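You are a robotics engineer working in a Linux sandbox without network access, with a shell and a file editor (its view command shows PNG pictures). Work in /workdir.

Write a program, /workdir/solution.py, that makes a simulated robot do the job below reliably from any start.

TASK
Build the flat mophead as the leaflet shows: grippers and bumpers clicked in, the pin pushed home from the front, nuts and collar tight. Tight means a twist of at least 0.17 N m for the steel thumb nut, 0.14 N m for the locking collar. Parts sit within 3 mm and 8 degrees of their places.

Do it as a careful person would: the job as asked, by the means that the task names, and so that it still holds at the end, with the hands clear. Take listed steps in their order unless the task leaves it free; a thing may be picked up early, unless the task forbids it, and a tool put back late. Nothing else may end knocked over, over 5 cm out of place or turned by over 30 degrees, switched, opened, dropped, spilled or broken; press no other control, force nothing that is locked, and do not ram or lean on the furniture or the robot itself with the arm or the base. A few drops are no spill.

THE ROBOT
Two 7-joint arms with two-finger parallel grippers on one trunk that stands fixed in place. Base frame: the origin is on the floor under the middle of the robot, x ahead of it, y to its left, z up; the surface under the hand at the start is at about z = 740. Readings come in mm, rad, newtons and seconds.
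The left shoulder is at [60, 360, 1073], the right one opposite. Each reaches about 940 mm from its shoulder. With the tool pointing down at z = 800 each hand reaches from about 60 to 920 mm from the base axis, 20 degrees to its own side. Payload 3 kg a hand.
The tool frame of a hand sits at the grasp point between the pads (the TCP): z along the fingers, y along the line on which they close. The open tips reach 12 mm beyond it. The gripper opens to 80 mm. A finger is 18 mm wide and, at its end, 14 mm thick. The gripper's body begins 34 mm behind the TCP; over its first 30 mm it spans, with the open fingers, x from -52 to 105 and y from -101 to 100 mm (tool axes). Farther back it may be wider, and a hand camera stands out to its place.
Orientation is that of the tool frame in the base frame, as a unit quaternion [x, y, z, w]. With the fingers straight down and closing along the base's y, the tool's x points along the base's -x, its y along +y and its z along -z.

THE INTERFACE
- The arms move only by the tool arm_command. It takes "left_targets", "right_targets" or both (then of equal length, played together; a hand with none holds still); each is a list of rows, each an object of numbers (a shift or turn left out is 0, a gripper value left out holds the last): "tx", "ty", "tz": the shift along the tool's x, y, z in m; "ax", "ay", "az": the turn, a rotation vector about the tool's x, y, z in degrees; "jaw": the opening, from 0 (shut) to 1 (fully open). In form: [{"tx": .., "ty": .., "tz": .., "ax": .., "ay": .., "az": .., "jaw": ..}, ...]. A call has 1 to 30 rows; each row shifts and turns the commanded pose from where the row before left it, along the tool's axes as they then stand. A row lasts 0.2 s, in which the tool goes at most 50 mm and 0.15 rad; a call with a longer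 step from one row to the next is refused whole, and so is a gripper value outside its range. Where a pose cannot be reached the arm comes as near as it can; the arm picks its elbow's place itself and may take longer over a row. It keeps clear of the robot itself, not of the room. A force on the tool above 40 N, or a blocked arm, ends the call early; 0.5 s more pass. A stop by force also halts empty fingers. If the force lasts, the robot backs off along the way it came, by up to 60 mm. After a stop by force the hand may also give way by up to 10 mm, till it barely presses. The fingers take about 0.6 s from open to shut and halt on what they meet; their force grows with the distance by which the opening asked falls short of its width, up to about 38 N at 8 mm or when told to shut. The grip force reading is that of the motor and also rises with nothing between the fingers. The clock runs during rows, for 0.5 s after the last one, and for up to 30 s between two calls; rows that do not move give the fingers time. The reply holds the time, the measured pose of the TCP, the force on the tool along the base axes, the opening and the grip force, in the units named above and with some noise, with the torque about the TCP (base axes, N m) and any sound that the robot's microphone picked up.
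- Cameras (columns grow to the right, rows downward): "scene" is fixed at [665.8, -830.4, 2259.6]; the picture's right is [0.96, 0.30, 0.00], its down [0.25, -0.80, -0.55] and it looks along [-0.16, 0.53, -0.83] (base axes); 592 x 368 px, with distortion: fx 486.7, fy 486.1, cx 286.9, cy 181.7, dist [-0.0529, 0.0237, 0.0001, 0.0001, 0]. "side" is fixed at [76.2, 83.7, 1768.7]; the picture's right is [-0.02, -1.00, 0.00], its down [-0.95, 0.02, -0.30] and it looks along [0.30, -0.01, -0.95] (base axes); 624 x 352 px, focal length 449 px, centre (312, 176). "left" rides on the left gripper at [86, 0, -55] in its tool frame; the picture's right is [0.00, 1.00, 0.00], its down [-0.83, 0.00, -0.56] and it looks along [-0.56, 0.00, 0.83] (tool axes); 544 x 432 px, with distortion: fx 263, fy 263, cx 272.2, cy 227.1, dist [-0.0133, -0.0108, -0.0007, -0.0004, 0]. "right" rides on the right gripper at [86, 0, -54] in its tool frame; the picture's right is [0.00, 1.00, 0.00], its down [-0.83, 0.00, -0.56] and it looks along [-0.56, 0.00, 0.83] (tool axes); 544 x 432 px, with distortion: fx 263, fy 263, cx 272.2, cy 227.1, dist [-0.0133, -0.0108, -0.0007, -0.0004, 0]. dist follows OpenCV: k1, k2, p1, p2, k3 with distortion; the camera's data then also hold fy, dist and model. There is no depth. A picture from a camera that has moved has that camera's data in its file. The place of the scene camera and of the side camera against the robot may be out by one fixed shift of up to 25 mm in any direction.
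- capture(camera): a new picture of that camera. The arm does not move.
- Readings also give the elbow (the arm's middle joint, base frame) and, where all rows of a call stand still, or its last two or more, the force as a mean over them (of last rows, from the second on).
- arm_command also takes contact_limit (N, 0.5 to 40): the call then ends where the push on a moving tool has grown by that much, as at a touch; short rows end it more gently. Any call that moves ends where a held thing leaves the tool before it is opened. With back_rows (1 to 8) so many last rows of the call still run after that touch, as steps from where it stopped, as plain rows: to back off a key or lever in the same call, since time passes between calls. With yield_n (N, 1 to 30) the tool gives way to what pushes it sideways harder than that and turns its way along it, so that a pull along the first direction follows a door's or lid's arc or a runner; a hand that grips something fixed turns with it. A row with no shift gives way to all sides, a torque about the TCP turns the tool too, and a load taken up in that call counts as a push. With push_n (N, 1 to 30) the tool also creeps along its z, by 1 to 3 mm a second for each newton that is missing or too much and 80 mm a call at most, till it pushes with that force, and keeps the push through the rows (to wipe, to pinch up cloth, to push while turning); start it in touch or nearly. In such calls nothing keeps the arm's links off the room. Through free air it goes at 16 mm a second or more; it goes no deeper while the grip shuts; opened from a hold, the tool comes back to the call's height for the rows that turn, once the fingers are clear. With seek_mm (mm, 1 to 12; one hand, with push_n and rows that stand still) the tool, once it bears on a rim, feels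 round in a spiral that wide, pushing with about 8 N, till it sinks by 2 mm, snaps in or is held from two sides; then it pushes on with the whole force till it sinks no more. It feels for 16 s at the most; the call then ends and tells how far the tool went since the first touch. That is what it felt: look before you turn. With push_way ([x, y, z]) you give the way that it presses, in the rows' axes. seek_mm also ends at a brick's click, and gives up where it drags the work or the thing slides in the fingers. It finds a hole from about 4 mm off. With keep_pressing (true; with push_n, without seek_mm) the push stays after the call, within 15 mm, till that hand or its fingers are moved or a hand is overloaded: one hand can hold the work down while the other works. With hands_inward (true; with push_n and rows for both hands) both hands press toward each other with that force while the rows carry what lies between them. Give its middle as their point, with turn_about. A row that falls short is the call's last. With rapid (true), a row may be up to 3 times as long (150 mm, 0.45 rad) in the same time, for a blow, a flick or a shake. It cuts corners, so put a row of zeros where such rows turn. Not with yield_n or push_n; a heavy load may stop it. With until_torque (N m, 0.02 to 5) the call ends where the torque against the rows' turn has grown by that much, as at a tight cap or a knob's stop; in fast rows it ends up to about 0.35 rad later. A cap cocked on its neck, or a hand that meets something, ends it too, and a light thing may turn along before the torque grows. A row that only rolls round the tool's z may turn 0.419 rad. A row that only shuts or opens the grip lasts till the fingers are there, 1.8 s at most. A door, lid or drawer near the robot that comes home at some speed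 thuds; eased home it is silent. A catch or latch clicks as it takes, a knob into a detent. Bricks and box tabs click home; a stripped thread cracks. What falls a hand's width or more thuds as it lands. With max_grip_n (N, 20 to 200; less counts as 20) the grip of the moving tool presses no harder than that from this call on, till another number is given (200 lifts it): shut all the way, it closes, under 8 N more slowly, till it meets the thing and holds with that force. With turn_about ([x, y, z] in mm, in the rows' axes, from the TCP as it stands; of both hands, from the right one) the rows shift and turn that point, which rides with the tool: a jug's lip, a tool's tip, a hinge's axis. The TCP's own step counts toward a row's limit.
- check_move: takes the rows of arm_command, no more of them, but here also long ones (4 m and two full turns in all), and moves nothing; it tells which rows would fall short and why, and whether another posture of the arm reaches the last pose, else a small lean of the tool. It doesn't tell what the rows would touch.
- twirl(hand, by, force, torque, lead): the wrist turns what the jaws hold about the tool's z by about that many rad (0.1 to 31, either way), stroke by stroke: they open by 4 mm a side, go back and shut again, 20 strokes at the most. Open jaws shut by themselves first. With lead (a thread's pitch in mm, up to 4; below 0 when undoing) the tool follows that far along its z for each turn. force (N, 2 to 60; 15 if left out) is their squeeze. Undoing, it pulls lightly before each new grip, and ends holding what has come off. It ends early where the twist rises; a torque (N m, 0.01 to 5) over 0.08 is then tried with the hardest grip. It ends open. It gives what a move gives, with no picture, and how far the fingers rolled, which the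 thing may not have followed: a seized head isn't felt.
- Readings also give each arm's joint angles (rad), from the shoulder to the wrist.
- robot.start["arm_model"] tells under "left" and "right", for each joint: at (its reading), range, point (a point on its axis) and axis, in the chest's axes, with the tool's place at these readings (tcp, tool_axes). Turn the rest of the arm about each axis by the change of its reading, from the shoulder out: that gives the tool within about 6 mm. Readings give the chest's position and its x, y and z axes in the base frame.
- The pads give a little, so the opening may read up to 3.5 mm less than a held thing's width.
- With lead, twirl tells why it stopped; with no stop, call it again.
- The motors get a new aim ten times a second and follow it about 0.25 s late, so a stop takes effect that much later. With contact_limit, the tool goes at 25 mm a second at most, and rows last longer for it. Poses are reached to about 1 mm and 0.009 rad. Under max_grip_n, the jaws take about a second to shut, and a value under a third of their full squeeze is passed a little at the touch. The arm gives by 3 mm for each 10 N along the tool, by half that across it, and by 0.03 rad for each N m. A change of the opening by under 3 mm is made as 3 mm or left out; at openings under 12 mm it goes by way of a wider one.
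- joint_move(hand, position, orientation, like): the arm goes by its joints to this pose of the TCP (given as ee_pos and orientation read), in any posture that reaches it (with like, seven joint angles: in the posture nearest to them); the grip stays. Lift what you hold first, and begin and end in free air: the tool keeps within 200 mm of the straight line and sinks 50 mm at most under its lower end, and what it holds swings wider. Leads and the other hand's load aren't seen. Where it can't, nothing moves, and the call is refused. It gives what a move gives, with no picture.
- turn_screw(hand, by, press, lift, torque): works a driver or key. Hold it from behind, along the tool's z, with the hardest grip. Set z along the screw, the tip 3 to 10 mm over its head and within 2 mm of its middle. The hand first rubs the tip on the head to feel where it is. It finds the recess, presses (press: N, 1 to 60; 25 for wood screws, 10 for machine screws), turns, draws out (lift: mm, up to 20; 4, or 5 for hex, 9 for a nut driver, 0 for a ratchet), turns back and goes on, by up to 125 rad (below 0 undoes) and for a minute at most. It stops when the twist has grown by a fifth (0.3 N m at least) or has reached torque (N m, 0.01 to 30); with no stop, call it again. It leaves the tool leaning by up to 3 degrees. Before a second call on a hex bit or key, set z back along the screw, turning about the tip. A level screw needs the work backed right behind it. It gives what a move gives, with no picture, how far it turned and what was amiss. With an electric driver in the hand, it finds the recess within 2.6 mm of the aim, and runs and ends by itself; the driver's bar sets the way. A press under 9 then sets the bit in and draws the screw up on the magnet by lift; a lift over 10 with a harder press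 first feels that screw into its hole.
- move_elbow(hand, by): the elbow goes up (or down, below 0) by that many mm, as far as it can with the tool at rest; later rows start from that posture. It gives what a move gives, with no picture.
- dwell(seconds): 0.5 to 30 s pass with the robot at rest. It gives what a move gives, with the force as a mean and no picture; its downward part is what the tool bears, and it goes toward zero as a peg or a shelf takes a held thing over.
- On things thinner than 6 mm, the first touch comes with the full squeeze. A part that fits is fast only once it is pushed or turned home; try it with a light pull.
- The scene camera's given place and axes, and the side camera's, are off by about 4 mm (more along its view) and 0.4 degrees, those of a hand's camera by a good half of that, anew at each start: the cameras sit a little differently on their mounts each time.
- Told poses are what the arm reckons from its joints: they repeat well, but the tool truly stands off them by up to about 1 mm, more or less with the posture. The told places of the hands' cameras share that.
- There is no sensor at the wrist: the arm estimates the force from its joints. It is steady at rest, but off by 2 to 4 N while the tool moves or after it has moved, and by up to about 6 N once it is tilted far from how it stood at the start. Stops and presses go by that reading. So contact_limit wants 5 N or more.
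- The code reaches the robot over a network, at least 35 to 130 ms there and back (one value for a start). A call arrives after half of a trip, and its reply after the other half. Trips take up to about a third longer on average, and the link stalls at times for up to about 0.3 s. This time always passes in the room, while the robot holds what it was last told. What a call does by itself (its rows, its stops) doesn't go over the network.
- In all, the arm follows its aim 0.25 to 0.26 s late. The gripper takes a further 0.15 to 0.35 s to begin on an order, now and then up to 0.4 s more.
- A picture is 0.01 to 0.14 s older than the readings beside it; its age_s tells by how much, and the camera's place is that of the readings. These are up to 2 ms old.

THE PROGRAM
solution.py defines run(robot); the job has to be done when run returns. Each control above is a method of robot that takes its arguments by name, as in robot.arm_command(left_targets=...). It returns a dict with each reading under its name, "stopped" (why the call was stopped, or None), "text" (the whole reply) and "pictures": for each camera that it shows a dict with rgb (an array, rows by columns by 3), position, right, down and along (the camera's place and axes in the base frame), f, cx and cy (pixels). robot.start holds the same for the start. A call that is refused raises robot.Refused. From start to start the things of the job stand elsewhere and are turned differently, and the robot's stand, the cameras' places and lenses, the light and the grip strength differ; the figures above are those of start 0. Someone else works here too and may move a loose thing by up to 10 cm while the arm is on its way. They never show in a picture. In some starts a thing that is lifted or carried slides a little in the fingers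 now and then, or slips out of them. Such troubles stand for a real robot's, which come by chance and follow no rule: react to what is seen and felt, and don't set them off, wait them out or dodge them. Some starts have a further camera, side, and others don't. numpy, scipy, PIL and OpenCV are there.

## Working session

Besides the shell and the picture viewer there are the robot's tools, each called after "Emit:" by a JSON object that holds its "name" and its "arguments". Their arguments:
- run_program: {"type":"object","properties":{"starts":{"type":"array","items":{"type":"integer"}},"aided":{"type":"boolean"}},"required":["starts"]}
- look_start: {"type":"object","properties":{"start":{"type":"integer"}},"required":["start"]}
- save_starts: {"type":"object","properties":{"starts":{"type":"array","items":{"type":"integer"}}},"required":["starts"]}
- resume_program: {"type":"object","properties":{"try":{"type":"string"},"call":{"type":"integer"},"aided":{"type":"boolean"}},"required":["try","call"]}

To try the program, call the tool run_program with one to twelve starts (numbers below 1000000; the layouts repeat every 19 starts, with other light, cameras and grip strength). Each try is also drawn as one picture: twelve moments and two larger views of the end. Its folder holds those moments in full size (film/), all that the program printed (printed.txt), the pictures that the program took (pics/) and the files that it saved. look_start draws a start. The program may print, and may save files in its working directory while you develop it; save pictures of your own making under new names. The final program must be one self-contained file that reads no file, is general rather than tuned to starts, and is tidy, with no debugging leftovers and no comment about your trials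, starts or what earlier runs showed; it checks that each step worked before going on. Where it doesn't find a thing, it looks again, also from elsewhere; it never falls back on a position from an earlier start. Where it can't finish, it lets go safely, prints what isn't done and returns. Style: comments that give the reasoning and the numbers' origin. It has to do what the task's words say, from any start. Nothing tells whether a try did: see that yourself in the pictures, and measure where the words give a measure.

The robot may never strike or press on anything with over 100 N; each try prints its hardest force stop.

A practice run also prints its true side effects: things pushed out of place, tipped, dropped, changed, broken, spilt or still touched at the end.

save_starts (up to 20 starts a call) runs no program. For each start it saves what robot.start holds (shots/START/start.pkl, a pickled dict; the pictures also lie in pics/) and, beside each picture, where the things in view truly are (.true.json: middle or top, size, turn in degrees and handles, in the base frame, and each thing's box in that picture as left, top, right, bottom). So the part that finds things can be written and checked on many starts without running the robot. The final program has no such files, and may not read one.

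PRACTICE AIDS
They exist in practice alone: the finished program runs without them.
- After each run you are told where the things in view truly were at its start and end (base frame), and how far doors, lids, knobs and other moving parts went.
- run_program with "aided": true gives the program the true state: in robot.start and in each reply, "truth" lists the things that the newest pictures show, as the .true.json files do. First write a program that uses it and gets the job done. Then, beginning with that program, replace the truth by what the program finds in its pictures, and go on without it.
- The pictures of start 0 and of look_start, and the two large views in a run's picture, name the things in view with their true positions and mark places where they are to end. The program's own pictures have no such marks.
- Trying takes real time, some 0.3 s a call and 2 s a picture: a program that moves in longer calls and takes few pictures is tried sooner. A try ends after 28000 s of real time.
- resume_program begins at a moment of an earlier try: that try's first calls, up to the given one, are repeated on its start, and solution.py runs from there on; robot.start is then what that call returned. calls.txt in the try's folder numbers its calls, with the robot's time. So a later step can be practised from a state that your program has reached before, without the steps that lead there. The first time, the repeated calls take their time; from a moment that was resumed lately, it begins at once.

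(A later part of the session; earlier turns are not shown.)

```bash
cd /workdir && cat src/f_plan.py; cat dev/debug.py
```

```text
# ---------------------------------------------------------------------------------------------
# Planning: which hand takes a part, how, and by which way it gets there
# ---------------------------------------------------------------------------------------------

# start: the part's pose, as the grip counts it. grip: the tool in the part's axes. width: the part's,
# between the jaws. seat: on the frame, or None if the part is only laid elsewhere. place: where it goes.
Plan = namedtuple('Plan', 'cost thing arm start grip width seat place')
PIN_TILT = -40      # with the camera up, hand and camera clear the socket while the pin goes in
PIN_REST = Pose((0, 0, 7.0), rot('y', 6))
PIN_HOLD = PIN_REST.inv @ downward((-16.5, 0, 16), 180, PIN_TILT)    # the tips stay behind the head's underside


def parked(arm):
    return downward((440, 370 * arm.side, 1035), 0, -20)


def grip_of(thing, hold, tilt):
    """The tool's pose in a part's axes. A tilted hand turns about the middle of its hold, 6 mm past
    the TCP, and rises by as much as the corner of its tips would sink."""
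    (yaw, x, y, _), angle = hold, np.radians(abs(tilt))
    height = PARTS[thing.kind].height - 6 + 9 * np.sin(angle) - 6.4 * (1 - np.cos(angle))
    grip = downward((x, y, height), yaw, tilt) @ Pose((0, 0, -6))
    # The pin is taken by the middle of its head, however it dips.
    return thing.pose.inv @ level(*thing.pose((-8, 0, 0)), thing.pose.yaw) @ grip if thing.kind == 'pin' else grip


def at_rest(kind, spot, yaw):
    return level(*spot, TABLE, yaw) @ (PIN_REST if kind == 'pin' else Pose())


def copies(kind, pose):
    """The poses in which a part looks just the same."""
    step = 15 if kind in ROUND else 360 if kind in ('clamp', 'pin') else 180
    return [pose @ level(0, 0, 0, yaw) for yaw in range(0, 360, step)]


def cheapest(options):
    best = min(options, key=lambda option: option[0], default=(np.inf,))
    return best if np.isfinite(best[0]) else None


class Planner:
    def __init__(self, bench, arms):
        self.bench, self.arms = bench, arms

    def cost(self, arm, tool, width, skip=(), lifts=(0, 50, 115), flipped=False):
        """How awkward it is to come down to this pose of the tool: inf if it can't be done."""
        boxes = hand(width)
        if arm.side * tool.p[1] < -210 or min(tool(box.corners)[:, 2].min() for box in boxes[6:]) < TABLE + 8:
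            return np.inf
        rooms = np.minimum.reduce([self.bench.rooms(tool.raised(lift), boxes, skip) for lift in (0, 25, 50)])
        if rooms.min() < -2:
            return np.inf
        joints, leeway = None, np.inf
        for lift in lifts:
            joints = arm.solve(tool.raised(lift), joints, flipped)
            if joints is None or self.bench.arm_room(arm, joints) < 5:
                return np.inf
            leeway = min(leeway, arm.leeway(joints))
        # Tight places count most, then joints near their ends, a twisted wrist and a reach across.
        return ((np.maximum(12 - rooms, 0) ** 2).sum() / 8 + 40 * max(0.3 - leeway, 0)
                + abs(joints[6] - arm.limits[6].mean()) / 2 + max(-arm.side * tool.p[1], 0) / 50)

    def pickings(self, thing, arms, holds, tilts):
        """The ways to take a part, the plainest first: each with its price, the hand, the grip and the width."""
        ways = [(abs(tilt) + 0.5 * norm(hold[1:3]) + 4 * (hold[3] != holds[0][3]), arm, grip_of(thing, hold, tilt), hold[3])
                for tilt in tilts for hold in holds for arm in arms]
        return sorted(ways, key=lambda way: way[0])

    def transfer(self, thing, goals, holds, tilts=(0, -12, 12, -22, 22), arms=None):
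        """The best way for one hand to take a part to one of the goals, each a seat (or None) and a pose."""
        # The pin's rest is made for the fingers to pass beside the pin.
        skip = [thing] + [other for other in self.bench.fixed[1:]
                          if thing.kind == 'pin' and norm((other.pose.p - thing.pose.p)[:2]) < 45]
        best = None
        for price, arm, grip, width in self.pickings(thing, arms or self.arms, holds, tilts):
            if best and best.cost < price + 3:
                break
            pick = cheapest((self.cost(arm, pose @ grip, width + 12, skip), pose) for pose in copies(thing.kind, thing.pose))
            put = pick and cheapest((self.cost(arm, pose @ grip, width + 10, [thing], (0, 60, 90)), seat, pose)
                                    for seat, goal in goals for pose in copies(thing.kind, goal))
            if put and not (best and best.cost < price + pick[0] + put[0]):
                best = Plan(price + pick[0] + put[0], thing, arm, pick[1], grip, width, *put[1:])
        return best

    def mounting(self, thing):
        if thing.kind == 'pin':
            return self.pinning(thing)
        # A part is pushed home, so it is held near its middle.
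        return self.transfer(thing, [(seat, self.bench.frame.pose @ seat) for seat in self.bench.open_seats(thing.kind)],
                             [hold for hold in PARTS[thing.kind].holds if norm(hold[1:3]) < 20])

    def pinning(self, thing):
        """The pin lies too low to be taken at the slant at which it goes in, unless there is room
        round it. So it is first laid at a free spot; this plans for that, by a hand that can go on."""
        plans = []
        for arm in self.arms:
            home, ahead = (self.bench.frame.pose @ PARTS['pin'].seats[0] @ Pose((-gap, 0, 0)) @ PIN_HOLD for gap in (0, 60))
            cost = self.cost(arm, ahead, 14, [thing], (0, 50), True)
            if np.isfinite(cost) and arm.solve(home, flipped=True) is not None:
                places = (at_rest('pin', spot, yaw) for spot in self.bench.free_spots(thing.pose.p, 48, [thing])[:90:2]
                          for yaw in (180, 135, 225))
                roomy = (place for place in places if self.cost(arm, place @ PIN_HOLD, 24, [thing]) < 6)
                plan = self.transfer(thing, [(None, place) for place in itertools.islice(roomy, 5)],
                                     PARTS['pin'].holds[:1], (0, -12, 12, -22, -35), [arm])
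                plans += [plan._replace(cost=plan.cost + cost, seat=PARTS['pin'].seats[0])] if plan else []
        return cheapest(plans)

    def handy_places(self, thing, arms, away=None):
        """Free places where a part is easy to take again, the nearest first, and far from the point away."""
        kind = thing.kind
        yaws = (180,) if kind == 'pin' else (0, 90, 180, 270) if kind == 'clamp' else (0,) if kind in ROUND else (0, 90)
        spots = [spot for spot in self.bench.free_spots(thing.pose.p, 62, [thing]) if away is None or norm(spot - away[:2]) > 160]
        for spot, yaw in itertools.product(spots[:240:3], yaws):
            place = at_rest(kind, spot, yaw)
            grip = grip_of(Thing(kind, place), PARTS[kind].holds[0], 0)
            if any(self.cost(arm, pose @ grip, 45, [thing]) < 4 for pose in copies(kind, place)[::3] for arm in arms):
                yield place

    def relay(self, thing, away=None):
        goals = [(None, place) for place in itertools.islice(self.handy_places(thing, self.arms, away), 8)]
        return self.transfer(thing, goals, PARTS[thing.kind].holds, (0, -12, 12, -22, 22, -35))

    def righting(self, thing):
        """A way to stand up a part that lies on its side. The hand comes at a slant, from the part's
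        top end, and ends at the opposite slant."""
        axis = thing.pose.R[:, 2]
        middle, heading = thing.pose((0, 0, 58)), np.degrees(np.arctan2(axis[1], axis[0]))
        width, plans = PARTS[thing.kind].holds[0][3], []
        places = {arm: list(itertools.islice(self.handy_places(thing, [arm], self.bench.frame.pose.p), 6)) for arm in self.arms}
        for arm, tilt in itertools.product(self.arms, (-25, -35, -42, -48)):
            grasp = downward(middle, heading, tilt) @ Pose((0, 0, -2))
            grip, cost = thing.pose.inv @ grasp, self.cost(arm, grasp, width + 12, [thing]) - tilt / 4
            turned = (place @ level(0, 0, 0, yaw) for place in places[arm] for yaw in range(0, 360, 30))
            put = np.isfinite(cost) and cheapest((self.cost(arm, place @ grip, width + 10, [thing]), place) for place in turned)
            plans += [Plan(cost + put[0], thing, arm, thing.pose, grip, width, None, put[1])] if put else []
        return cheapest(plans)

    def next_move(self, kind, moved):
        """The handiest part of a kind and its seat, or else a move that brings that nearer.
        What was moved before is not moved again."""
        things = [thing for thing in self.bench.loose if thing.kind == kind and not thing.tipped]
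        # A part that lies on its side may rest on the one that is wanted, or hide it.
        tipped = [other for other in self.bench.loose if other.tipped
                  and (not things or any(np.linalg.norm(other.cloud - thing.pose.p, axis=1).min() < 35 for thing in things))]
        plan = next(filter(None, map(self.righting, sorted(tipped, key=lambda other: other.kind != kind))), None)
        if plan or not things:
            return plan
        plan = cheapest(filter(None, map(self.mounting, things)))
        if plan and plan.cost < 45:
            return plan
        thing = plan.thing if plan else things[0]
        relay = None if thing in moved else self.relay(thing)
        if plan or relay:
            return relay if not plan or relay and relay.cost + 25 < plan.cost else plan
        others = [other for other in self.bench.loose if other is not thing and other not in moved and not other.tipped]
        others = [other for other in others if norm(other.pose.p - thing.pose.p) < (130 if other.kind == 'socket' else 90)]
        return next(filter(None, (self.relay(other, thing.pose.p) for other in others)), None)

    def freeing_pin(self):
        """A move for the pin, if it lies where the built-up frame will bar the hand from it."""
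        pins = [thing for thing in self.bench.loose if thing.kind == 'pin']
        later = copy.copy(self.bench)
        later.loose = pins
        later.set_built([(kind, seat) for kind in list(PARTS)[:-2] for seat in PARTS[kind].seats])
        return None if not pins or Planner(later, self.arms).pinning(pins[0]) else self.relay(pins[0])

    def putting_down(self, arm):
        """The nearest free place for what a hand holds."""
        kind, spots = arm.load.kind, self.bench.free_spots(arm.pose.p, 50)
        for spot in spots[::3]:
            places = (at_rest(kind, spot, yaw) for yaw in range(0, 360, 30))
            best = cheapest((self.cost(arm, place @ arm.inhand.inv, arm.width + 10), place) for place in places)
            if best:
                return best[1]
        raise Trouble(f'there is no free place for the {PARTS[kind].name}')

    def screwing(self, kind, tcp):
        """The hand, the yaw at which its strokes begin, and their length."""
        yaws, options = np.arange(-180, 180, 20), []
        for arm in self.arms:
            # The part in the jaws is the frame's own, so the frame is left out.
            costs = np.array([self.cost(arm, downward(tcp, yaw), PARTS[kind].holds[0][3] + 12, [self.bench.frame], (0, 50)) for yaw in yaws])
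            for first, steps in itertools.product(range(len(yaws)), (8, 6, 4, 2)):
                options.append((costs[first - np.arange(steps + 1)].max() + 3 * (8 - steps), arm, yaws[first], 20 * steps))
        return cheapest(options)

    def clear_way(self, arm, first, last):
        """If hand, load and wrist stay clear while the joints go evenly from one posture to the other."""
        boxes = hand(arm.width)
        if arm.load:
            points = (arm.inhand @ arm.load.pose.inv)(arm.load.cloud)
            boxes.append(Box(*zip(points.min(0), points.max(0))))
        corners, rooms = np.vstack([box.corners for box in boxes]), []
        for share in np.linspace(0, 1, int(np.abs(last - first).max() / 0.04) + 3):
            joints = first + share * (last - first)
            tool = arm.forward(joints)[0]
            rooms.append(min(self.bench.rooms(tool, boxes).min(), self.bench.arm_room(arm, joints) + 10,
                             tool(corners)[:, 2].min() - TABLE - 10))
        # The ends may lie nearer to a wall or to the leaflet than the way between them should.
        return min(rooms) > max(8, min(20, rooms[0] - 3, rooms[-1] - 3))

    def route(self, arm, goal, flipped=False):
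        """The lowest clear way: the pose to rise to, and the pose and posture to go to, over the goal.
        What slips from a low hand does not fall far."""
        for height in TABLE + np.array([0, 90, 130, 170, 230, 290]):
            start, end = (pose.at_height(max(pose.p[2], height)) for pose in (arm.pose, goal))
            first, last = arm.solve(start, arm.joints), arm.solve(end, flipped=flipped)
            if first is None and start.p[2] - arm.pose.p[2] < 1:
                first = arm.joints
            if first is not None and last is not None and self.clear_way(arm, first, last):
                return start, end, last
        return None


# ======================= development hooks =======================
import pickle, sys, time, traceback, builtins
np.set_printoptions(precision=2, suppress=True, linewidth=200)
_log = open('log.txt', 'w'); _n = [0, 0]; _job = [None]; _pics = [0]
def log(*a):
    t = _job[0].link.readings.get('time_s', 0) if _job[0] else 0
    _log.write(f'[{_n[0]} t{t:.0f}] ' + ' '.join(map(str, a)) + '\n'); _log.flush()
def print(*a):
    log('PRINT', *a); builtins.print(f'[{_n[0]}]', *a)
def _extra(rep):
    skip = ('left_', 'right_', 'chest', 'time_s', 'left joints', 'right joints', 'stops so far')
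    return ' | '.join(l for l in rep['text'].split('\n') if not l.startswith(skip))
def _callers():
    return '<'.join(f.name for f in traceback.extract_stack()[::-1] if f.name in dir(Job) and not f.name.startswith('_') and f.name not in ('attempt', 'fit_part'))
_call = Link.call
def _logged(self, control, **kw):
    _n[0] += 1
    rep = _call(self, control, **kw)
    if control != 'capture':
        name = kw.get('hand') or ('left' if 'left_targets' in kw else 'right')
        arm = _job[0].arms[name == 'right']
        opts = {k: v for k, v in kw.items() if k in ('contact_limit', 'push_n', 'seek_mm', 'by', 'torque')}
        ex = _extra(rep)
        log(' ', _callers(), name[0].upper(), 'J' if control == 'joint_move' else len(kw.get(name + '_targets', [])), opts or '', arm.pose, f"F{arm.force} Mz{arm.read('moment')[2]} w{arm.width} g{arm.read('gripper_force')}", ex[:230] if rep['stopped'] or 'heard' in ex or 'seek_mm' in kw or control == 'twirl' else '')
    elif rep.get('truth'):
        t = rep['truth']; t = t.get('things', []) if isinstance(t, dict) else t
        pickle.dump(t, open(f'truth{_n[0]:04d}.pkl', 'wb'))
    return rep
Link.call = _logged
_look = Arm.look
def _kept(self):
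    view = _look(self); view.n = _n[0]
    rgb = cv2.imencode('.png', view.rgb)[1] if KEEP_RGB else None
    _pics[0] += 1
    pickle.dump((rgb, view.camera.p, view.camera.R, view.focal, view.centre, view.dist, view.tool.p, view.tool.R, self.width, self.tint, self.name, _pics[0], _callers()), open(f'v{_n[0]:04d}.pkl', 'wb'))
    return view
Arm.look = _kept
_fit_shape = fit_shape
_fits = []
def fit_shape(views, shape, pose, slack, others=(), reaches=(6, 4, 2.5, 2)):
    fit = _fit_shape(views, shape, pose, slack, others, reaches)
    who = _callers()
    if not who.startswith('survey'):
        kind = next((k for k, s in SHAPES.items() if s is shape), 'frame' if len(shape) > 15 else 'held')
        log('    FIT', who, kind, fit.pose, f'share {fit.share:.2f} n {fit.count} d', pose.to(fit.pose))
        _fits.append((views[0].n, kind, who, fit.pose.p, fit.pose.R, fit.share, [(e.view.project(fit.pose(e.points)), e.weight * (np.abs(e.misses(fit.pose)) < 1)) for e in fit.edges if e.view is views[0]]))
    return fit
_survey = Bench.survey
def _surveyed(self, views, leniency=0.0):
    _survey(self, views, leniency)
    log('SURVEY frame', self.frame.pose, 'leaf', self.fixed[0].pose, self.top, self.walls, [(t.kind, t.pose) for t in self.loose], 'clutter', [t.pose.p[:2].round() for t in self.fixed[1:]])
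    log('  fix', [(a.fix.p, a.tint) for a in _job[0].arms])
Bench.survey = _surveyed
_next = Planner.next_move
def _planned(self, kind, moved):
    B = self.bench
    pickle.dump(dict(top=B.top, walls=B.walls, frame=(B.frame.pose.p, B.frame.pose.R), built=[(k, PARTS[k].seats.index(s)) for k, s in B.built],
                     loose=[(t.kind, t.pose.p, t.pose.R) for t in B.loose], leaf=(B.fixed[0].pose.p, B.fixed[0].pose.R),
                     clutter=[(t.pose.p, t.pose.R, t.shape[0].hi) for t in B.fixed[1:]]), open(f'bench{_n[0]:04d}.pkl', 'wb'))
    p = _next(self, kind, moved)
    log('PLAN', kind, p and (p.thing.kind, round(p.cost, 1), p.arm.name, 'grasp', p.start @ p.grip, 'w', p.width, 'seat', p.seat, 'tool', p.place @ p.grip))
    return p
Planner.next_move = _planned
_follow = Job.follow_load
def _followed(self, arm, view):
    before = arm.inhand
    out = _follow(self, arm, view)
    if arm.inhand is not before: print('slide', arm.load.kind, (arm.inhand @ before.inv).p, turn_of((arm.inhand @ before.inv).R))
    return out
Job.follow_load = _followed
_attempt = Job.attempt
def _attempted(self, step, tries=6):
    log('STEP', getattr(step, 'args', step))
    return _attempt(self, step, TRIES)
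Job.attempt = _attempted
_init = Job.__init__
def _inited(self, robot):
    _job[0] = self; _init(self, robot)
    self.bench.built = [(k, PARTS[k].seats[i]) for k, i in BUILT]
    self.tight = [s for k, s in self.bench.built if k in TIGHT]
    if robot.start['time_s'] > 1 and RESUME_LIFT:
        for arm in self.arms:
            if arm.pose.p[2] < 900: arm.line(arm.pose.at_height(940))
Job.__init__ = _inited
_run = run
def run(robot):
    t0 = time.process_time()
    try:
        _run(robot)
    except Exception:
        print(traceback.format_exc()[-900:])
    pickle.dump(_fits, open('fits.pkl', 'wb'))
    print('cpu', round(time.process_time() - t0), 'pics', _pics[0])
KEEP_RGB, TRIES, BUILT, TIGHT, RESUME_LIFT = True, 3, [], [], True
```

```bash
cd /workdir && cat src/a_geo.py
```

```text
import copy
import functools
import itertools
from collections import namedtuple

import cv2
import numpy as np
from scipy.spatial.transform import Rotation


# ---------------------------------------------------------------------------------------------
# Geometry. Lengths are in mm and angles in degrees, unless a name says otherwise.
# ---------------------------------------------------------------------------------------------

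def rot(axis, degrees):
    return cv2.Rodrigues(np.eye(3)['xyz'.index(axis)] * np.radians(degrees))[0]


def turn_of(matrix):
    """The rotation vector of a matrix, in degrees."""
    return np.degrees(Rotation.from_matrix(matrix).as_rotvec())


def wrap(angle, period=360.0):
    return (angle + period / 2) % period - period / 2


def norm(vector):
    return float(np.linalg.norm(vector))


class Pose:
    """A rigid placement: outer = R @ inner + p."""

    def __init__(self, p=(0, 0, 0), R=None):
        self.p = np.array(p, float)
        self.R = np.eye(3) if R is None else np.array(R, float)

    def __matmul__(self, other):
        return Pose(self.R @ other.p + self.p, self.R @ other.R)

    def __call__(self, points):
        return np.asarray(points, float) @ self.R.T + self.p

    def __repr__(self):
        return f'({self.p[0]:.1f}, {self.p[1]:.1f}, {self.p[2]:.1f}; yaw {self.yaw:.1f}, lean {self.lean:.1f})'

    @property
    def inv(self):
        return Pose(-self.R.T @ self.p, self.R.T)

    @property
    def yaw(self):
        """Taken from the y axis, which stays level when a tool tilts forward."""
        return float(np.degrees(np.arctan2(-self.R[0, 1], self.R[1, 1])))

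    @property
    def lean(self):
        return float(np.degrees(np.arccos(min(1.0, abs(self.R[2, 2])))))

    def moved(self, shift):
        return Pose(self.p + shift, self.R)

    def raised(self, by):
        return self.moved((0, 0, by))

    def at_height(self, z):
        return Pose((*self.p[:2], z), self.R)

    def nudged(self, by):
        """Shifted by by[:3] and turned by by[3:], both in its own axes."""
        return self @ Pose(by[:3], cv2.Rodrigues(np.radians(by[3:6]))[0])

    def to(self, other):
        """The nudge that takes this pose to the other."""
        step = self.inv @ other
        return np.r_[step.p, turn_of(step.R)]


def level(x, y, z, yaw=0.0):
    return Pose((x, y, z), rot('z', yaw))


def downward(p, yaw=0.0, tilt=0.0):
    """A tool pose with the fingers down, tilted away from the camera's side by tilt."""
    return Pose(p, rot('z', yaw) @ rot('y', 180 - tilt))


def spaced(lo, hi, step):
    count = max(1, int(round((hi - lo) / step)))
    return lo + (np.arange(count) + 0.5) * (hi - lo) / count


class Box:
    """A box along a part's axes. The tone names its colour; drawn tells if its edges are matched."""

    def __init__(self, x, y, z, tone='grey', drawn=True):
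        self.lo, self.hi = np.sort(np.array([x, y, z], float), axis=1).T
        self.tone, self.drawn = tone, drawn

    def enter(self, eye, rays, grow=0.0):
        """How far along each ray the solid begins (inf for a miss)."""
        rays = np.where(np.abs(rays) < 1e-9, 1e-9, rays)
        a, b = (self.lo - grow - eye) / rays, (self.hi + grow - eye) / rays
        near, far = np.minimum(a, b).max(1), np.maximum(a, b).min(1)
        return np.where((near < far) & (far > 0), near, np.inf)

    def distance(self, points):
        out = np.maximum(self.lo - points, points - self.hi)
        return np.linalg.norm(np.maximum(out, 0), axis=1) + np.minimum(out.max(1), 0)

    @property
    def corners(self):
        return mesh(*zip(self.lo, self.hi))

    def outline(self, eye, step):
        """Points along the edges, and the edges' directions there."""
        points, tangents = [], []
        for k in range(3):
            i, j = (k + 1) % 3, (k + 2) % 3
            along = spaced(self.lo[k], self.hi[k], step)
            for a, b in itertools.product((self.lo, self.hi), repeat=2):
                edge = np.empty((len(along), 3))
                edge[:, i], edge[:, j], edge[:, k] = a[i], b[j], along
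                points.append(edge)
                tangents.append(np.tile(np.eye(3)[k], (len(along), 1)))
        return np.vstack(points), np.vstack(tangents)


class Round:
    """A cylinder along one of a part's axes; with a bore it is a tube."""

    def __init__(self, axis, at, radius, span, tone='grey', drawn=True, bore=0.0):
        self.k = 'xyz'.index(axis)
        self.across = [i for i in range(3) if i != self.k]
        self.at, self.radius, self.span = np.array(at, float), radius, np.sort(span)
        self.tone, self.drawn, self.bore = tone, drawn, bore

    def _within(self, eye, rays, radius):
        e, d = eye[self.across] - self.at, rays[:, self.across]
        a, b = (d * d).sum(1) + 1e-12, d @ e
        root = np.sqrt(np.maximum(b * b - a * (e @ e - radius * radius), 0))
        return (-b - root) / a, (-b + root) / a

    def enter(self, eye, rays, grow=0.0):
        d = np.where(np.abs(rays[:, self.k]) < 1e-9, 1e-9, rays[:, self.k])
        a, b = (self.span[0] - grow - eye[self.k]) / d, (self.span[1] + grow - eye[self.k]) / d
        near, far = self._within(eye, rays, self.radius + grow)
        near, far = np.maximum(near, np.minimum(a, b)), np.minimum(far, np.maximum(a, b))
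        if self.bore:
            first, last = self._within(eye, rays, self.bore - grow)
            near = np.where((first < near) & (near < last), last, near)
        return np.where((near < far) & (far > 0), near, np.inf)

    def _lift(self, across, along):
        points = np.empty((len(across), 3))
        points[:, self.across], points[:, self.k] = across, along
        return points

    def rims(self, step):
        points, tangents = [], []
        for radius in filter(None, (self.radius, self.bore)):
            angle = spaced(0, 2 * np.pi, min(step / radius, 0.5))
            ring = np.c_[np.cos(angle), np.sin(angle)]
            for end in self.span:
                points.append(self._lift(self.at + radius * ring, end))
                tangents.append(self._lift(ring[:, ::-1] * [-1, 1], 0))
        return points, tangents

    def outline(self, eye, step):
        """The rims, and the two lines along which the eye's rays graze the side."""
        points, tangents = self.rims(step)
        e = eye[self.across] - self.at
        half = np.arccos(min(1.0, self.radius / (np.hypot(*e) + 1e-9)))
        along = spaced(*self.span, step)
        for angle in np.arctan2(e[1], e[0]) + np.array([-half, half]):
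            graze = self.at + self.radius * np.array([np.cos(angle), np.sin(angle)])
            points.append(self._lift(np.tile(graze, (len(along), 1)), along))
            tangents.append(self._lift(np.zeros((len(along), 2)), 1))
        return np.vstack(points), np.vstack(tangents)


class Hole(Round):
    """A narrow bore, of which only the mouths are seen."""

    def __init__(self, axis, at, radius, span):
        super().__init__(axis, at, radius, span, 'hole')

    def enter(self, eye, rays, grow=0.0):
        return np.full(len(rays), np.inf)

    def outline(self, eye, step):
        return tuple(map(np.vstack, self.rims(step / 2)))


class Placed:
    """A solid of one part, as it sits on another."""

    def __init__(self, solid, pose, drawn):
        self.solid, self.pose, self.back = solid, pose, pose.inv
        self.tone, self.drawn = solid.tone, solid.drawn and drawn

    def enter(self, eye, rays, grow=0.0):
        return self.solid.enter(self.back(eye), rays @ self.pose.R, grow)

    def outline(self, eye, step):
        points, tangents = self.solid.outline(self.back(eye), step)
        return self.pose(points), tangents @ self.pose.R.T


def first_hit(solids, eye, rays, grow=0.0):
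    """How far along each ray the nearest solid lies, and which one that is."""
    depth = np.array([solid.enter(eye, rays, grow) for solid in solids])
    return depth.min(0), depth.argmin(0)


def mesh(*axes):
    return np.stack(np.meshgrid(*axes, indexing='ij'), -1).reshape(-1, len(axes))


def skin(shape, pose, step):
    """Points on a shape's edges and on the faces that show from above, with their tones."""
    eye = pose.inv(pose.p + (0, 1, 1e5))
    edges = [pose(solid.outline(eye, step)[0]) for solid in shape]
    which = np.concatenate([np.full(len(edge), k) for k, edge in enumerate(edges)])
    edges = np.vstack(edges)
    rays = pose.inv(mesh(*(spaced(lo, hi, step) for lo, hi in zip(edges.min(0)[:2], edges.max(0))), pose.p[2:])) - eye
    depth, hit = first_hit(shape, eye, rays)
    met = np.isfinite(depth)
    tones = np.array([solid.tone for solid in shape])[np.r_[which, hit[met]]]
    return np.vstack([edges, pose(eye + rays[met] * depth[met, None])]), tones


# ---------------------------------------------------------------------------------------------
# The parts, as measured in close pictures. Each has its origin under its middle, as it stands
# on the table. The frame's x runs along it, and its y points to the back.
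# ---------------------------------------------------------------------------------------------

TABLE = 740.0               # as the task gives it; every descent is guarded by force
SIDES = (1, -1)
ROUND = ('gripper', 'nut', 'collar')
CORNERS = tuple(itertools.product(SIDES, SIDES))
PLATE = 10.0                # the frame's thickness
BLOCK_TOP = 24.0            # the top of the blocks that carry the studs
STUD_X, STUD_TOP = 64.0, 51.0
RING_X, RING_Y, RING_TOP = 124.0, 24.0, 14.0
PEG_X, PEG_Y, PEG_TOP = 176.0, 26.0, 17.0
CLAMP_HOLE = 12.5           # from the clamp's middle
CHEEK, FORK_TOP, FORK_FLOOR, FORK_HOLE = 14.4, 44.8, 18.5, 34.0
SOCKET_TOP = 95.5
PIN_HEAD, PIN_SHAFT = 17.3, 32.2    # the pin's origin is on its axis, under the head; x to the tip

SHAPES = {
    'frame': [Box((-190, 190), (-45, 45), (0, PLATE), drawn=False)]
    + [Box((s * 42.15, s * 77.85), (-9.85, 9.85), (PLATE, BLOCK_TOP - 0.1), 'black') for s in SIDES]
    + [Round('z', (s * STUD_X, 0), 3, (BLOCK_TOP - 0.1, STUD_TOP), drawn=False) for s in SIDES]
    + [Round('z', (s * RING_X, t * RING_Y), 14.4, (PLATE, RING_TOP), 'black', bore=10.65) for s, t in CORNERS]
    + [Box((s * 22.6, s * 37.85), (t * 5.6, t * 9.9), (PLATE, BLOCK_TOP - 0.1), 'black') for s, t in CORNERS]
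    + [Round('z', (s * PEG_X, t * PEG_Y), 4, (PLATE, PEG_TOP), drawn=False) for s, t in CORNERS],
    'gripper': [Round('z', (0, 0), 14.3, (5.5, 14.2), 'blue'), Round('z', (0, 0), 10, (0, 5.5), 'blue', drawn=False)],
    'bumper': [Box((-13.85, 13.85), (-46.8, 46.8), (0.4, 14.9), 'yellow')],
    'fork': [Box((-21.65, 21.65), (-14.2, 14.2), (0.3, 17), 'green'), Round('x', (0, 8.9), 4.8, (-37.1, 37.1), 'green')]
    + [Box((-13.8, 13.8), (s * 7.5, s * CHEEK), (17, FORK_TOP - 0.2), 'green') for s in SIDES]
    + [Hole('y', (0, FORK_HOLE), 4.5, (s * 7.5, s * CHEEK)) for s in SIDES],
    'clamp': [Box((-26.3, 26.3), (-14.35, 14.35), (0, 16.8)), Hole('z', (CLAMP_HOLE, 0), 3.75, (6, 16.8))],
    'nut': [Round('z', (0, 0), 12, (4, 13.9)), Hole('z', (0, 0), 3.25, (4, 13.9))],
    'socket': [Box((-11.8, 11.8), (-6.85, 6.85), (0, 33.3), 'black'), Hole('y', (0, 15.4), 4.35, (-6.85, 6.85)),
               Round('z', (0, 0), 15.7, (33.3, 77.8), 'black'), Round('z', (0, 0), 13.9, (77.8, 95), 'black')],
    'pin': [Round('x', (0, 0), 7.2, (-PIN_HEAD, 0), 'red'), Round('x', (0, 0), 3.95, (0, PIN_SHAFT - 0.5))],
    'collar': [Round('z', (0, 0), 19.65, (0.2, 21.7), 'red', bore=15.2)],
    # An A3 board that leans back by 27 degrees on a prop; its origin is under the middle of its foot.
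    'leaflet': [Placed(Box((-210, 210), (0, 4), (0, 297)), Pose(R=rot('x', -27)), False),
                Box((-210, 210), (10, 193), (0, 5), drawn=False)],
}


# height: of the TCP over the part's base (the pin's axis); it keeps the tips 2 to 3 mm off what lies below.
# entry: how deep the part goes in. push: in N; a click takes up to 22. seats: its places in the frame's axes.
# holds: the hand's yaw and place on the part, and the width that the jaws then read; the best comes first.
# The order of the parts is the leaflet's.
Part = namedtuple('Part', 'name height entry push seats holds')
PARTS = {
    'gripper': Part('cloth gripper', 18, 4, 28, [level(s * RING_X, t * RING_Y, PLATE) for s, t in CORNERS], [(0, 0, 0, 27.5)]),
    'bumper': Part('bumper', 15, 7, 30, [level(s * PEG_X, 0, PLATE) for s in SIDES],
                   [(90, 0, y, 27.4) for y in (0, 16, -16, 36, -36)]),
    'fork': Part('fork', 39, 14, 8, [level(0, 0, PLATE)], [(0, 0, 0, 28.7), (90, 0, 11, 27.5), (90, 0, -11, 27.5)]),
    'clamp': Part('clamp', 15, 33.5, 8, [level(s * (STUD_X - CLAMP_HOLE), 0, 17.5, 90 - 90 * s) for s in SIDES],
                  [(yaw, x, 0, 28.5) for x in (0, 14, -14) for yaw in (0, 180)] + [(yaw, 0, 0, 52.4) for yaw in (90, 270)]),
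    'nut': Part('thumb nut', 15.5, 10.5, 6, [level(s * STUD_X, 0, 34.5) for s in SIDES], [(0, 0, 0, 23.8)]),
    'socket': Part('socket', 72, 26.5, 8, [level(0, 0, PLATE + FORK_FLOOR)], [(yaw, 0, 0, 31.7) for yaw in range(0, 180, 30)]),
    'pin': Part('pin', 6.7, PIN_SHAFT, 13, [level(0, -CHEEK, PLATE + FORK_HOLE, 90)], [(180, 0, 0, 13.5), (0, 0, 0, 13.5)]),
    'collar': Part('collar', 19, 9.5, 6, [level(0, 0, 106)], [(0, 0, 0, 38.9)]),
}

# length: how far the part is screwed down. height: of the TCP over its final base, such that the pads
# have it all the way. tight: the task's least twist in N m.
Thread = namedtuple('Thread', 'pitch length height tight')
THREADS = {'nut': Thread(1.0, 6.0, 17, 0.17), 'collar': Thread(3.0, 8.5, 20, 0.14)}


def fingers(width):
    """The fingers at an opening, in tool axes: the pad with its holder, and the stem above."""
    return [Box(x, (s * (width / 2 + lo), s * (width / 2 + hi)), z)
            for s in SIDES for x, lo, hi, z in (((-9, 9), 0, 14.5, (-6, 10.5)), ((-10.5, 10.5), 9, 21, (-18, -4)),
                                                ((-10.5, 10.5), 12, 27, (-40, -18)))]


def hand(width):
    """Fingers, body, the box at its back and the camera with its strut, as they show in the pictures."""
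    return fingers(width) + [Box((-21, 21), (-101, 101), (-50, -34)), Box((-32, 32), (-103, 103), (-110, -44)),
                             Box((-52, -31), (-18, 18), (-82, -36)), Box((72, 106), (-46, 46), (-88, -44)),
                             Box((30, 75), (-20, 20), (-100, -66))]
```

```bash
cd /workdir && cat src/b_vis.py src/c_find.py
```

```text
# ---------------------------------------------------------------------------------------------
# Seeing: a shape's edges are laid over a picture and moved until they lie on its edges.
# ---------------------------------------------------------------------------------------------

TONES = ('table', 'grey', 'black', 'blue', 'green', 'yellow', 'red', 'other')
HIDDEN = -1


class View:
    """One picture with its camera. fix is the camera's true pose in the axes of the told one,
    and tint the table's colour in this camera."""

    def __init__(self, picture, fix=None, tint=None):
        self.rgb = np.asarray(picture['rgb'])
        axes = np.array([picture['right'], picture['down'], picture['along']]).T
        self.told = Pose(picture['position'], Rotation.from_matrix(axes).as_matrix())
        self.camera = self.told if fix is None else self.told @ fix
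        self.focal = np.array([picture['f'], picture.get('fy', picture['f'])], float)
        self.centre = np.array([picture['cx'], picture['cy']], float)
        self.dist = np.array(picture.get('dist', np.zeros(5)), float)
        self.size = np.array(self.rgb.shape[1::-1])
        self.tint = tint
        self.tool = None
        self.hand = []
        self._maps = {}

    def project(self, points):
        local = self.camera.inv(points)
        x, y = np.moveaxis(local[..., :2] / np.maximum(local[..., 2:], 1e-3), -1, 0)
        k1, k2, p1, p2, k3 = self.dist
        r2 = np.minimum(x * x + y * y, 2.5)     # the lens model folds back outside the picture
        gain = 1 + r2 * (k1 + r2 * (k2 + r2 * k3))
        bent = [x * gain + 2 * p1 * x * y + p2 * (r2 + 2 * x * x), y * gain + 2 * p2 * x * y + p1 * (r2 + 2 * y * y)]
        return np.stack(bent, -1) * self.focal + self.centre

    def rays(self, pixels):
        flat = (np.asarray(pixels, float).reshape(-1, 1, 2) - self.centre) / self.focal
        flat = cv2.undistortPoints(flat, np.eye(3), self.dist).reshape(-1, 2)
        return np.c_[flat, np.ones(len(flat))] @ self.camera.R.T

    def at_height(self, pixels, z):
        rays = self.rays(pixels)
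        return self.camera.p + rays * ((z - self.camera.p[2]) / np.minimum(rays[:, 2:], -1e-3))

    def shows(self, points, others=(), margin=1.0):
        """Which points lie in the picture, hidden neither by the fingers nor by the other things."""
        pixels = self.project(points)
        seen = ((pixels > 4) & (pixels < self.size - 5)).all(-1)
        for solids, pose, grow in self.hand + [(solids, pose, margin) for solids, pose in others]:
            if seen.any():
                eye = pose.inv(self.camera.p)
                seen[seen] = first_hit(solids, eye, pose.inv(points[seen]) - eye, grow)[0] > 1
        return seen

    def map(self, name):
        """Lab colours; or blueness, greenness and brightness as logarithms; or each pixel's index in
        TONES; or a measure that rises into things of one tone whatever the light."""
        if name not in self._maps:
            if name == 'lab':
                lab = cv2.cvtColor(self.rgb.astype(np.float32) / 255, cv2.COLOR_RGB2Lab)
                self._maps[name] = cv2.GaussianBlur(lab, (0, 0), 0.6)
            elif name == 'log':
                r, g, b = cv2.split(np.log(cv2.GaussianBlur(self.rgb.astype(np.float32), (0, 0), 1.0) + 4))
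                self._maps[name] = np.stack([b - r, g - r, (r + g + b) / 3], -1)
            elif name == 'tones':
                # The beige top varies by 0.03 in blueness, and metal is bluer by 0.1 to 0.3.
                # Shadows darken the top by 0.5, and black plastic is darker by 1 or more.
                blue, green, light = np.moveaxis(self.map('log') - self.tint, -1, 0)
                tests = {'blue': (blue > 0.6) & (green < 0.6 * blue), 'green': (green > 0.2) & (green > 0.6 * blue),
                         'yellow': (blue < -0.6) & (green > 0.35 * blue), 'red': green < -0.35, 'black': light < -0.9,
                         'grey': blue > 0.085, 'table': blue > -0.15}
                self._maps[name] = np.select(list(tests.values()), [TONES.index(t) for t in tests], TONES.index('other'))
            else:
                r, g, b = cv2.split(cv2.GaussianBlur(self.rgb.astype(np.float32), (0, 0), 0.7))
                total = r + g + b + 20
                self._maps.update(black=-0.35 * np.log(total), blue=(b - r) / total, yellow=(g - b) / total,
                                  green=1.3 * (g - r) / total, red=(r - g) / total)
        return self._maps[name]

    def sample(self, name, pixels):
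        at = np.asarray(pixels, np.float32)
        return cv2.remap(self.map(name), at[..., 0], at[..., 1], cv2.INTER_LINEAR, borderMode=cv2.BORDER_REPLICATE)


class Edges:
    """Points on edges of a shape, with their normals in a view. side is +1 where the tone lies
    along the normal, -1 where it lies against it and 0 where the contrast may go either way."""

    def __init__(self, view, points, normals, tones, side):
        self.view, self.points, self.normals, self.tones, self.side = view, points, normals, tones, side

    @classmethod
    def of(cls, view, shape, pose, others=(), spacing=3.5):
        """The edges that the view should show, about spacing pixels apart."""
        eye = pose.inv(view.camera.p)
        drawn = [solid for solid in shape if solid.drawn]
        outlines = [solid.outline(eye, spacing * norm(eye) / view.focal[0]) for solid in drawn]
        points, tangents = (np.vstack(column) for column in zip(*outlines))
        tones = np.concatenate([[solid.tone] * len(line[0]) for solid, line in zip(drawn, outlines)])
        pixels = view.project(pose(points))
        along = view.project(pose(points + tangents * 0.5)) - pixels
        length = np.linalg.norm(along, axis=1)
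        keep = view.shows(pose(points), others) & (first_hit(shape, eye, points - eye, -0.06)[0] > 1)
        keep &= length > 0.1 * view.focal[0] / np.linalg.norm(points - eye, axis=1)     # not seen end-on
        points, tones, pixels = points[keep], tones[keep], pixels[keep]
        normals = (along[keep] / length[keep, None])[:, ::-1] * [1, -1]
        side = np.zeros(len(points))
        names = np.array([solid.tone for solid in shape])
        for sign in SIDES if len(points) else ():
            depth, which = first_hit(shape, eye, view.rays(pixels + sign * 0.7 * normals) @ pose.R)
            side += sign * (np.isfinite(depth) & (names[which] == tones))
        # Of coloured solids only the silhouette is sure to show; bare metal shows its creases too.
        either = np.isin(tones, ('grey', 'hole'))
        side[either] = 0
        keep = either | (side != 0)
        return cls(view, points[keep], normals[keep], tones[keep], side[keep])

    def strength(self, pose, offsets):
        """How much the picture looks like this edge, at offsets (half a pixel apart) along each normal."""
        wider = np.r_[offsets[0] - np.arange(4, 0, -1) / 2, offsets, offsets[-1] + np.arange(1, 5) / 2]
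        grid = self.view.project(pose(self.points))[:, None] + wider[None, :, None] * self.normals[:, None]
        lab = self.view.sample('lab', grid)
        strength = np.linalg.norm(lab[:, 5:-3] - lab[:, 3:-5], axis=2)
        for tone in set(self.tones[self.side != 0]):
            rows = (self.tones == tone) & (self.side != 0)
            tint = self.view.sample(tone, grid[rows])
            strength[rows] *= np.clip((tint[:, 8:] - tint[:, :-8]) * self.side[rows, None] / 0.08, 0, 1)
        return strength

    def match(self, pose, reach):
        """Finds the picture's edge within reach pixels of each point; a strong, near one wins."""
        offsets = np.arange(-reach, reach + 0.1, 0.5)
        strength = self.strength(pose, offsets)
        peaks = np.zeros_like(strength)
        inner = strength[:, 1:-1]
        peaks[:, 1:-1] = np.where((inner >= strength[:, :-2]) & (inner > strength[:, 2:]), inner, 0)
        best = (np.sqrt(peaks) * np.exp(-0.75 * (offsets / reach) ** 2)).argmax(1).clip(1, len(offsets) - 2)
        rows = np.arange(len(best))
        a, b, c = (strength[rows, best + k] for k in (-1, 0, 1))
        offset = offsets[best] + np.clip(0.25 * (a - c) / np.minimum(a - 2 * b + c, -1e-6), -0.25, 0.25)
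        self.found = self.view.project(pose(self.points)) + offset[:, None] * self.normals
        self.weight = np.clip((peaks[rows, best] - 0.8) / 2.5, 0, 1)    # grain makes steps of under 1

    def misses(self, pose):
        return ((self.view.project(pose(self.points)) - self.found) * self.normals).sum(1)


class Fit:
    """A pose found in pictures. count edge points should show, and share of them were met within a pixel."""

    def __init__(self, pose, share=0.0, edges=()):
        self.pose, self.share, self.edges = pose, share, edges
        self.count = sum(len(e.points) for e in edges)


def fit_edges(edges_at, pose, slack, reaches=(6, 4, 2.5, 2)):
    """Robust least squares on the pose. slack is how far it may be off, in its own six freedoms."""
    slack = np.array(slack, float) + 1e-4
    start, nudge = pose, np.zeros(6)
    for reach in reaches:
        edges = [e for e in edges_at(pose) if len(e.points)]
        if sum(len(e.points) for e in edges) < 8:
            return Fit(pose)
        for e in edges:
            e.match(pose, reach)

        def misses(by):
            return np.concatenate([e.misses(start.nudged(by)) for e in edges])

        base = misses(nudge)
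        slope = np.stack([(misses(nudge + 0.01 * axis) - base) / 0.01 for axis in np.eye(6)], 1)
        trust = np.concatenate([e.weight for e in edges])
        step = np.zeros(6)
        for _ in range(8):
            # Neighbouring points err alike, so each counts as if it were good to 0.8 pixel only.
            weight = trust / (1 + ((base + slope @ step) / (reach / 4)) ** 2) ** 1.5 / 0.8 ** 2
            normal = slope.T @ (slope * weight[:, None]) + np.diag(slack ** -2)
            step = -np.linalg.solve(normal, slope.T @ (weight * base) + nudge / slack ** 2)
        nudge = nudge + step
        pose = start.nudged(nudge)
    met = np.minimum(2 * trust, 1) * (np.abs(base + slope @ step) < 1)
    return Fit(pose, float(met.mean()), edges)


def fit_shape(views, shape, pose, slack, others=(), reaches=(6, 4, 2.5, 2)):
    return fit_edges(lambda at: [Edges.of(view, shape, at, others) for view in views], pose, slack, reaches)


def camera_fix(view, width):
    """The camera's true place on its mount, from the two black pads, whose place in the tool is known.

    The told turn of the camera is good to 0.25 degrees, which matters little so near by.
    """
    points, inward = [], []
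    for s in SIDES:
        y, z = s * (width / 2 + np.linspace(2, 7.5, 8)), np.linspace(-3, 8, 14)
        points += [np.c_[0 * y + 8.5, y, 0 * y + 10.15], np.c_[0 * y - 8.5, y, 0 * y - 5.15],
                   np.c_[0 * z + 8.5, 0 * z + s * (width / 2 + 9.5), z]]
        inward += [[0, 0, -1]] * 8 + [[0, 0, 1]] * 8 + [[0, -s, 0]] * 14
    points, inward = np.vstack(points), np.array(inward, float)
    tangents = np.cross(inward, [1, 0, 0])

    def edges_at(pose):
        pixels = view.project(pose(points))
        normals = (view.project(pose(points + tangents)) - pixels)[:, ::-1] * [1, -1]
        normals /= np.linalg.norm(normals, axis=1)[:, None]
        side = np.sign(((view.project(pose(points + inward)) - pixels) * normals).sum(1))
        return [Edges(view, points, normals, np.array(['black'] * len(points)), side)]

    slack = (6, 6, 6, 0, 0, 0.3)
    starts = [view.tool.moved(view.camera.R @ shift) for shift in itertools.product((-2.5, 2.5), (-2.5, 2.5), (-4, 4))]
    best = max((fit_edges(edges_at, start, slack, (10, 6, 3, 2)) for start in starts), key=lambda fit: fit.share)
    best = fit_edges(edges_at, best.pose, slack, (2, 2))
    return view.told.inv @ view.tool @ best.pose.inv @ view.camera, best.share


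# ---------------------------------------------------------------------------------------------
# Finding: blobs of a part's tone tell where to try its shape, and its edges tell if it is there.
# ---------------------------------------------------------------------------------------------

CELL = 2.5
XS, YS = np.arange(200, 1020, CELL), np.arange(-640, 680, CELL)     # all that the arms can reach


class Search:
    """The tones of some views, in which what is already accounted for is marked as hidden."""

    def __init__(self, views):
        self.views, self.known = views, []
        self.rays = [view.rays(mesh(*(np.arange(0, n, 2) for n in view.size))) for view in views]
        self.tones = [view.map('tones').astype(np.int8) for view in views]
        for k, view in enumerate(views):
            # Beyond 62 degrees from plumb, the least height throws a thing far out of place.
            flat = -self.rays[k][:, 2] < 0.47 * np.linalg.norm(self.rays[k], axis=1)
            self.tones[k][self._spread(k, flat) | self.silhouette(k, *view.hand[0][:2], 3)] = HIDDEN
            self.tones[k][[0, -1]] = self.tones[k][:, [0, -1]] = HIDDEN

    def _spread(self, k, marks):
        width, height = self.views[k].size
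        return marks.reshape((width + 1) // 2, -1).T.repeat(2, 0).repeat(2, 1)[:height, :width]

    def silhouette(self, k, shape, pose, grow):
        camera, rays = self.views[k].camera.p, self.rays[k]
        eye = pose.inv(camera)
        points = np.vstack([solid.outline(eye, 20)[0] for solid in shape])
        middle, radius = pose(points.mean(0)) - camera, np.linalg.norm(points - points.mean(0), axis=1).max() + grow + 10
        near = np.linalg.norm(np.cross(rays, middle), axis=1) < radius * np.linalg.norm(rays, axis=1)
        near[near] = np.isfinite(first_hit(shape, eye, rays[near] @ pose.R, grow)[0])
        return self._spread(k, near)

    def explain(self, shape, pose, grow=3.0, only=TONES):
        self.known.append((shape, pose))
        for k, tones in enumerate(self.tones):
            tones[self.silhouette(k, shape, pose, grow) & np.isin(tones, [TONES.index(t) for t in only])] = HIDDEN

    def at(self, k, pixels):
        column, row = np.moveaxis(np.clip(pixels + 0.5, 0, self.views[k].size - 1).astype(int), -1, 0)
        return self.tones[k][row, column]

    def plan(self, tones, height):
        """For each cell of a level grid: the share of the views that show one of the tones there."""
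        points = mesh(XS, YS, [TABLE + height])
        seen = np.array([self.at(k, view.project(points)) for k, view in enumerate(self.views)])
        hits = np.isin(seen, [TONES.index(t) for t in tones]).sum(0)
        return (hits / np.maximum((seen != HIDDEN).sum(0), 1)).reshape(len(XS), -1).astype(np.float32)

    def table_edges(self):
        """The x of the table's front edge, the y of its right and left edge, and how much darker
        it is beyond these two. The edges are the strongest long steps of brightness."""
        points, light = mesh(XS, YS, [TABLE]), []
        for k, view in enumerate(self.views):
            pixels = view.project(points).reshape(len(XS), -1, 2)
            light.append(np.ma.array(view.sample('log', pixels)[..., 2], mask=self.at(k, pixels) == HIDDEN))
        light = np.ma.stack(light)
        middle = light[:, (XS > 480) & (XS < 780)]
        ahead = np.ma.median(abs(light[:, 4:] - light[:, :-4]), 0)[:, np.abs(YS) < 350].filled(0)
        aside = np.ma.median(abs(middle[..., 4:] - middle[..., :-4]), 0).filled(0)
        front = XS[2:-2][(np.percentile(ahead, 25, axis=1) * (XS[2:-2] < 600)).argmax()]
        edges = {s: YS[2:-2][(np.percentile(aside, 25, axis=0) * (s * YS[2:-2] > 250)).argmax()] for s in SIDES}

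        def brightness(y):
            return np.ma.median(middle[..., np.abs(YS - y) < 15])

        return front, edges, {s: brightness(y - s * 30) - brightness(y + s * 45) for s, y in edges.items()}

    def blobs(self, tones, within, least):
        """The cells of each patch of the tones that has least mm2 or more, the largest first."""
        mask = cv2.morphologyEx(((self.plan(tones, 10) > 0.45) & within).astype(np.uint8), cv2.MORPH_OPEN, np.ones((2, 2)))
        count, names = cv2.connectedComponents(mask)
        blobs = [np.argwhere(names == n) * CELL + (XS[0], YS[0]) for n in range(1, count)]
        return sorted((blob for blob in blobs if len(blob) * CELL ** 2 >= least), key=len, reverse=True)

    def slide(self, points, tones, reach, step):
        """The level shift that lays most of the points on their tones, and the share that it does."""
        shifts = mesh(*[np.arange(-reach, reach + 0.1, step)] * 2, [0])
        middle, hits, seen = points.mean(0), 0, 0
        for k, view in enumerate(self.views):
            pixels = view.project(points)
            if (self.at(k, pixels) != HIDDEN).any():
                under = self.at(k, pixels + (view.project(middle + shifts) - view.project(middle))[:, None])
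                # A hidden point speaks neither for a place nor against it.
                hits, seen = hits + ((under == tones) + 0.3 * (under == HIDDEN)).sum(1), seen + len(points)
        score = hits / max(seen, 1) - 1e-4 * np.linalg.norm(shifts, axis=1)
        return shifts[score.argmax()], score.max()

    def likeness(self, shape, pose):
        """How the shape's silhouette and the patch of its tones overlap, from 0 to 1."""
        own = [TONES.index(solid.tone) for solid in shape if solid.tone in TONES]
        both = either = 0
        for k, tones in enumerate(self.tones):
            inside = self.silhouette(k, shape, pose, 0) & (tones != HIDDEN)
            if inside.any():
                toned = np.isin(tones, own) & self.silhouette(k, shape, pose, 6)
                both, either = both + (inside & toned).sum(), either + (inside | toned).sum()
        return both / max(either, 100)

    def near(self, spot, count=4):
        """The views that show a spot from the least distance."""
        views = [view for view in self.views if view.shows(np.array([spot]))[0]]
        return sorted(views, key=lambda view: norm(view.camera.p - spot))[:count]

    def identify(self, kind, blob, rests):
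        """The best fit of a part in one of its resting poses on a blob, with its likeness."""
        shape, spot = SHAPES[kind], (*blob.mean(0), TABLE)
        reach = np.clip(np.ptp(blob, axis=0).max() / 2, 9, 36) // 3 * 3
        trials = []
        for rest, yaws in rests:
            points, tones = skin(shape, rest, 5)
            points, tones = points[tones != 'hole'], np.array([TONES.index(t) for t in tones[tones != 'hole']])
            thin = max(1, len(points) // 120)
            for yaw in yaws:
                place = level(*spot, yaw)
                shift, score = self.slide(place(points[::thin]), tones[::thin], reach, 3)
                trials.append((score, place.moved(shift), rest, points, tones))
        # Tones alone can't tell a shaft from the grey plate under it, so the edges rank the trials.
        views, best = self.near(np.add(spot, (0, 0, 10))) or self.views, max(trial[0] for trial in trials)
        trials = [trial for trial in trials if trial[0] > (0.5 if kind == 'pin' else 0.8) * best]
        trials.sort(key=lambda trial: -trial[0] / 2 - fit_shape(views[:2], shape, trial[1] @ trial[2], (3, 3, 1, 0, 0, 3), (), (3,)).share)
        fits = []
        for _, place, rest, points, tones in trials[:TRIALS[kind]]:
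            pose = place.moved(self.slide(place(points), tones, 4.5, 1.5)[0]) @ rest
            fits.append(fit_shape(views, shape, pose, slack_at_rest(kind, pose, 3, 10), self.known, (5, 3, 2, 2)))
        if not fits:
            return Fit(level(*spot)), 0.0
        best = max(fits, key=lambda fit: fit.share + 0.25 * bore_shows(views, kind, fit.pose))
        return best, self.likeness(shape, best.pose)

    def bar(self, taken, length, behind, yaws, closed):
        """The place of a long patch in the plan: length by behind, bare in front and at the ends,
        and bare at the back if it is closed. Its origin is in the middle of its front edge."""
        offsets = np.arange(-100, 101) * CELL
        trials = []
        for yaw in yaws:
            u, v, _ = level(0, 0, 0, yaw).inv(mesh(offsets, offsets, [0])).T.reshape(3, len(offsets), -1)
            along, deep = np.abs(u) < length / 2, (v > 0) & (v < behind)
            ends = (np.abs(u) < length / 2 + 20) & ~along & deep
            sides = along & ~deep & (v > -12) & (v < behind + 12 * closed)
            kernel = (along & deep) / (along & deep).sum() - 0.7 * sides / sides.sum() - 0.3 * ends / ends.sum()
            _, score, _, (j, i) = cv2.minMaxLoc(cv2.filter2D(taken, -1, kernel, borderType=cv2.BORDER_CONSTANT))
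            trials.append((score, level(XS[i], YS[j], TABLE, yaw)))
        return max(trials, key=lambda trial: trial[0])


def rests_of(kind):
    """The ways in which a part lies, each with the turns about the vertical that tell it apart."""
    def every(step, period=360):
        return np.arange(0, period, step)

    if kind == 'pin':
        # On the table its tip dips by 6 degrees; on the pin rest, or half on it, it lies higher.
        return [(Pose((8, 0, z), rot('y', dip)), every(15)) for z, dip in ((7.2, 6), (11, 0), (8, -6), (11, 14))]
    rests = [(Pose(), {'gripper': [0], 'nut': [0], 'collar': [0], 'clamp': every(10)}.get(kind, every(10, 180)))]
    if kind == 'socket':
        rests += [(Pose((-48, 0, z), rot('y', lean) @ rot('z', roll)), every(15))
                  for z, lean in ((15.7, 90), (9, 76)) for roll in every(45, 180)]
    return rests


TRIALS = {'gripper': 1, 'nut': 1, 'collar': 1, 'bumper': 2, 'fork': 3, 'clamp': 6, 'socket': 6, 'pin': 6}


def upright(pose):
    return pose.R[2, 2] > np.cos(np.radians(20))


def slack_at_rest(kind, pose, shift, turn):
    """How far a fit may move a part that lies on the table, in the part's own freedoms."""
    if kind == 'pin':
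        return shift, shift, 1.5, 0, 4, turn
    if not upright(pose):
        return shift, shift, shift, turn, turn, 2 * turn
    return shift, shift, 1, 0, 0, turn * (kind not in ROUND)


def bore_shows(views, kind, pose):
    """Nuts and clamps are told from other grey things by a dark bore: 1 if it shows, 0 if not."""
    if kind not in ('nut', 'clamp'):
        return 1.0
    bore = SHAPES[kind][-1]
    angles = spaced(0, 2 * np.pi, 0.6)
    ring = np.c_[np.cos(angles), np.sin(angles), 0 * angles]
    darker = []
    for view in views:
        inner, outer = (view.sample('log', view.project(pose((*bore.at, bore.span[1]) + radius * ring))[None])[0, :, 2]
                        for radius in (1.0, bore.radius + 3.5))
        darker.append(np.median(outer) - inner.mean())
    return float(np.clip(np.median(darker) / 0.4, 0, 1))
```

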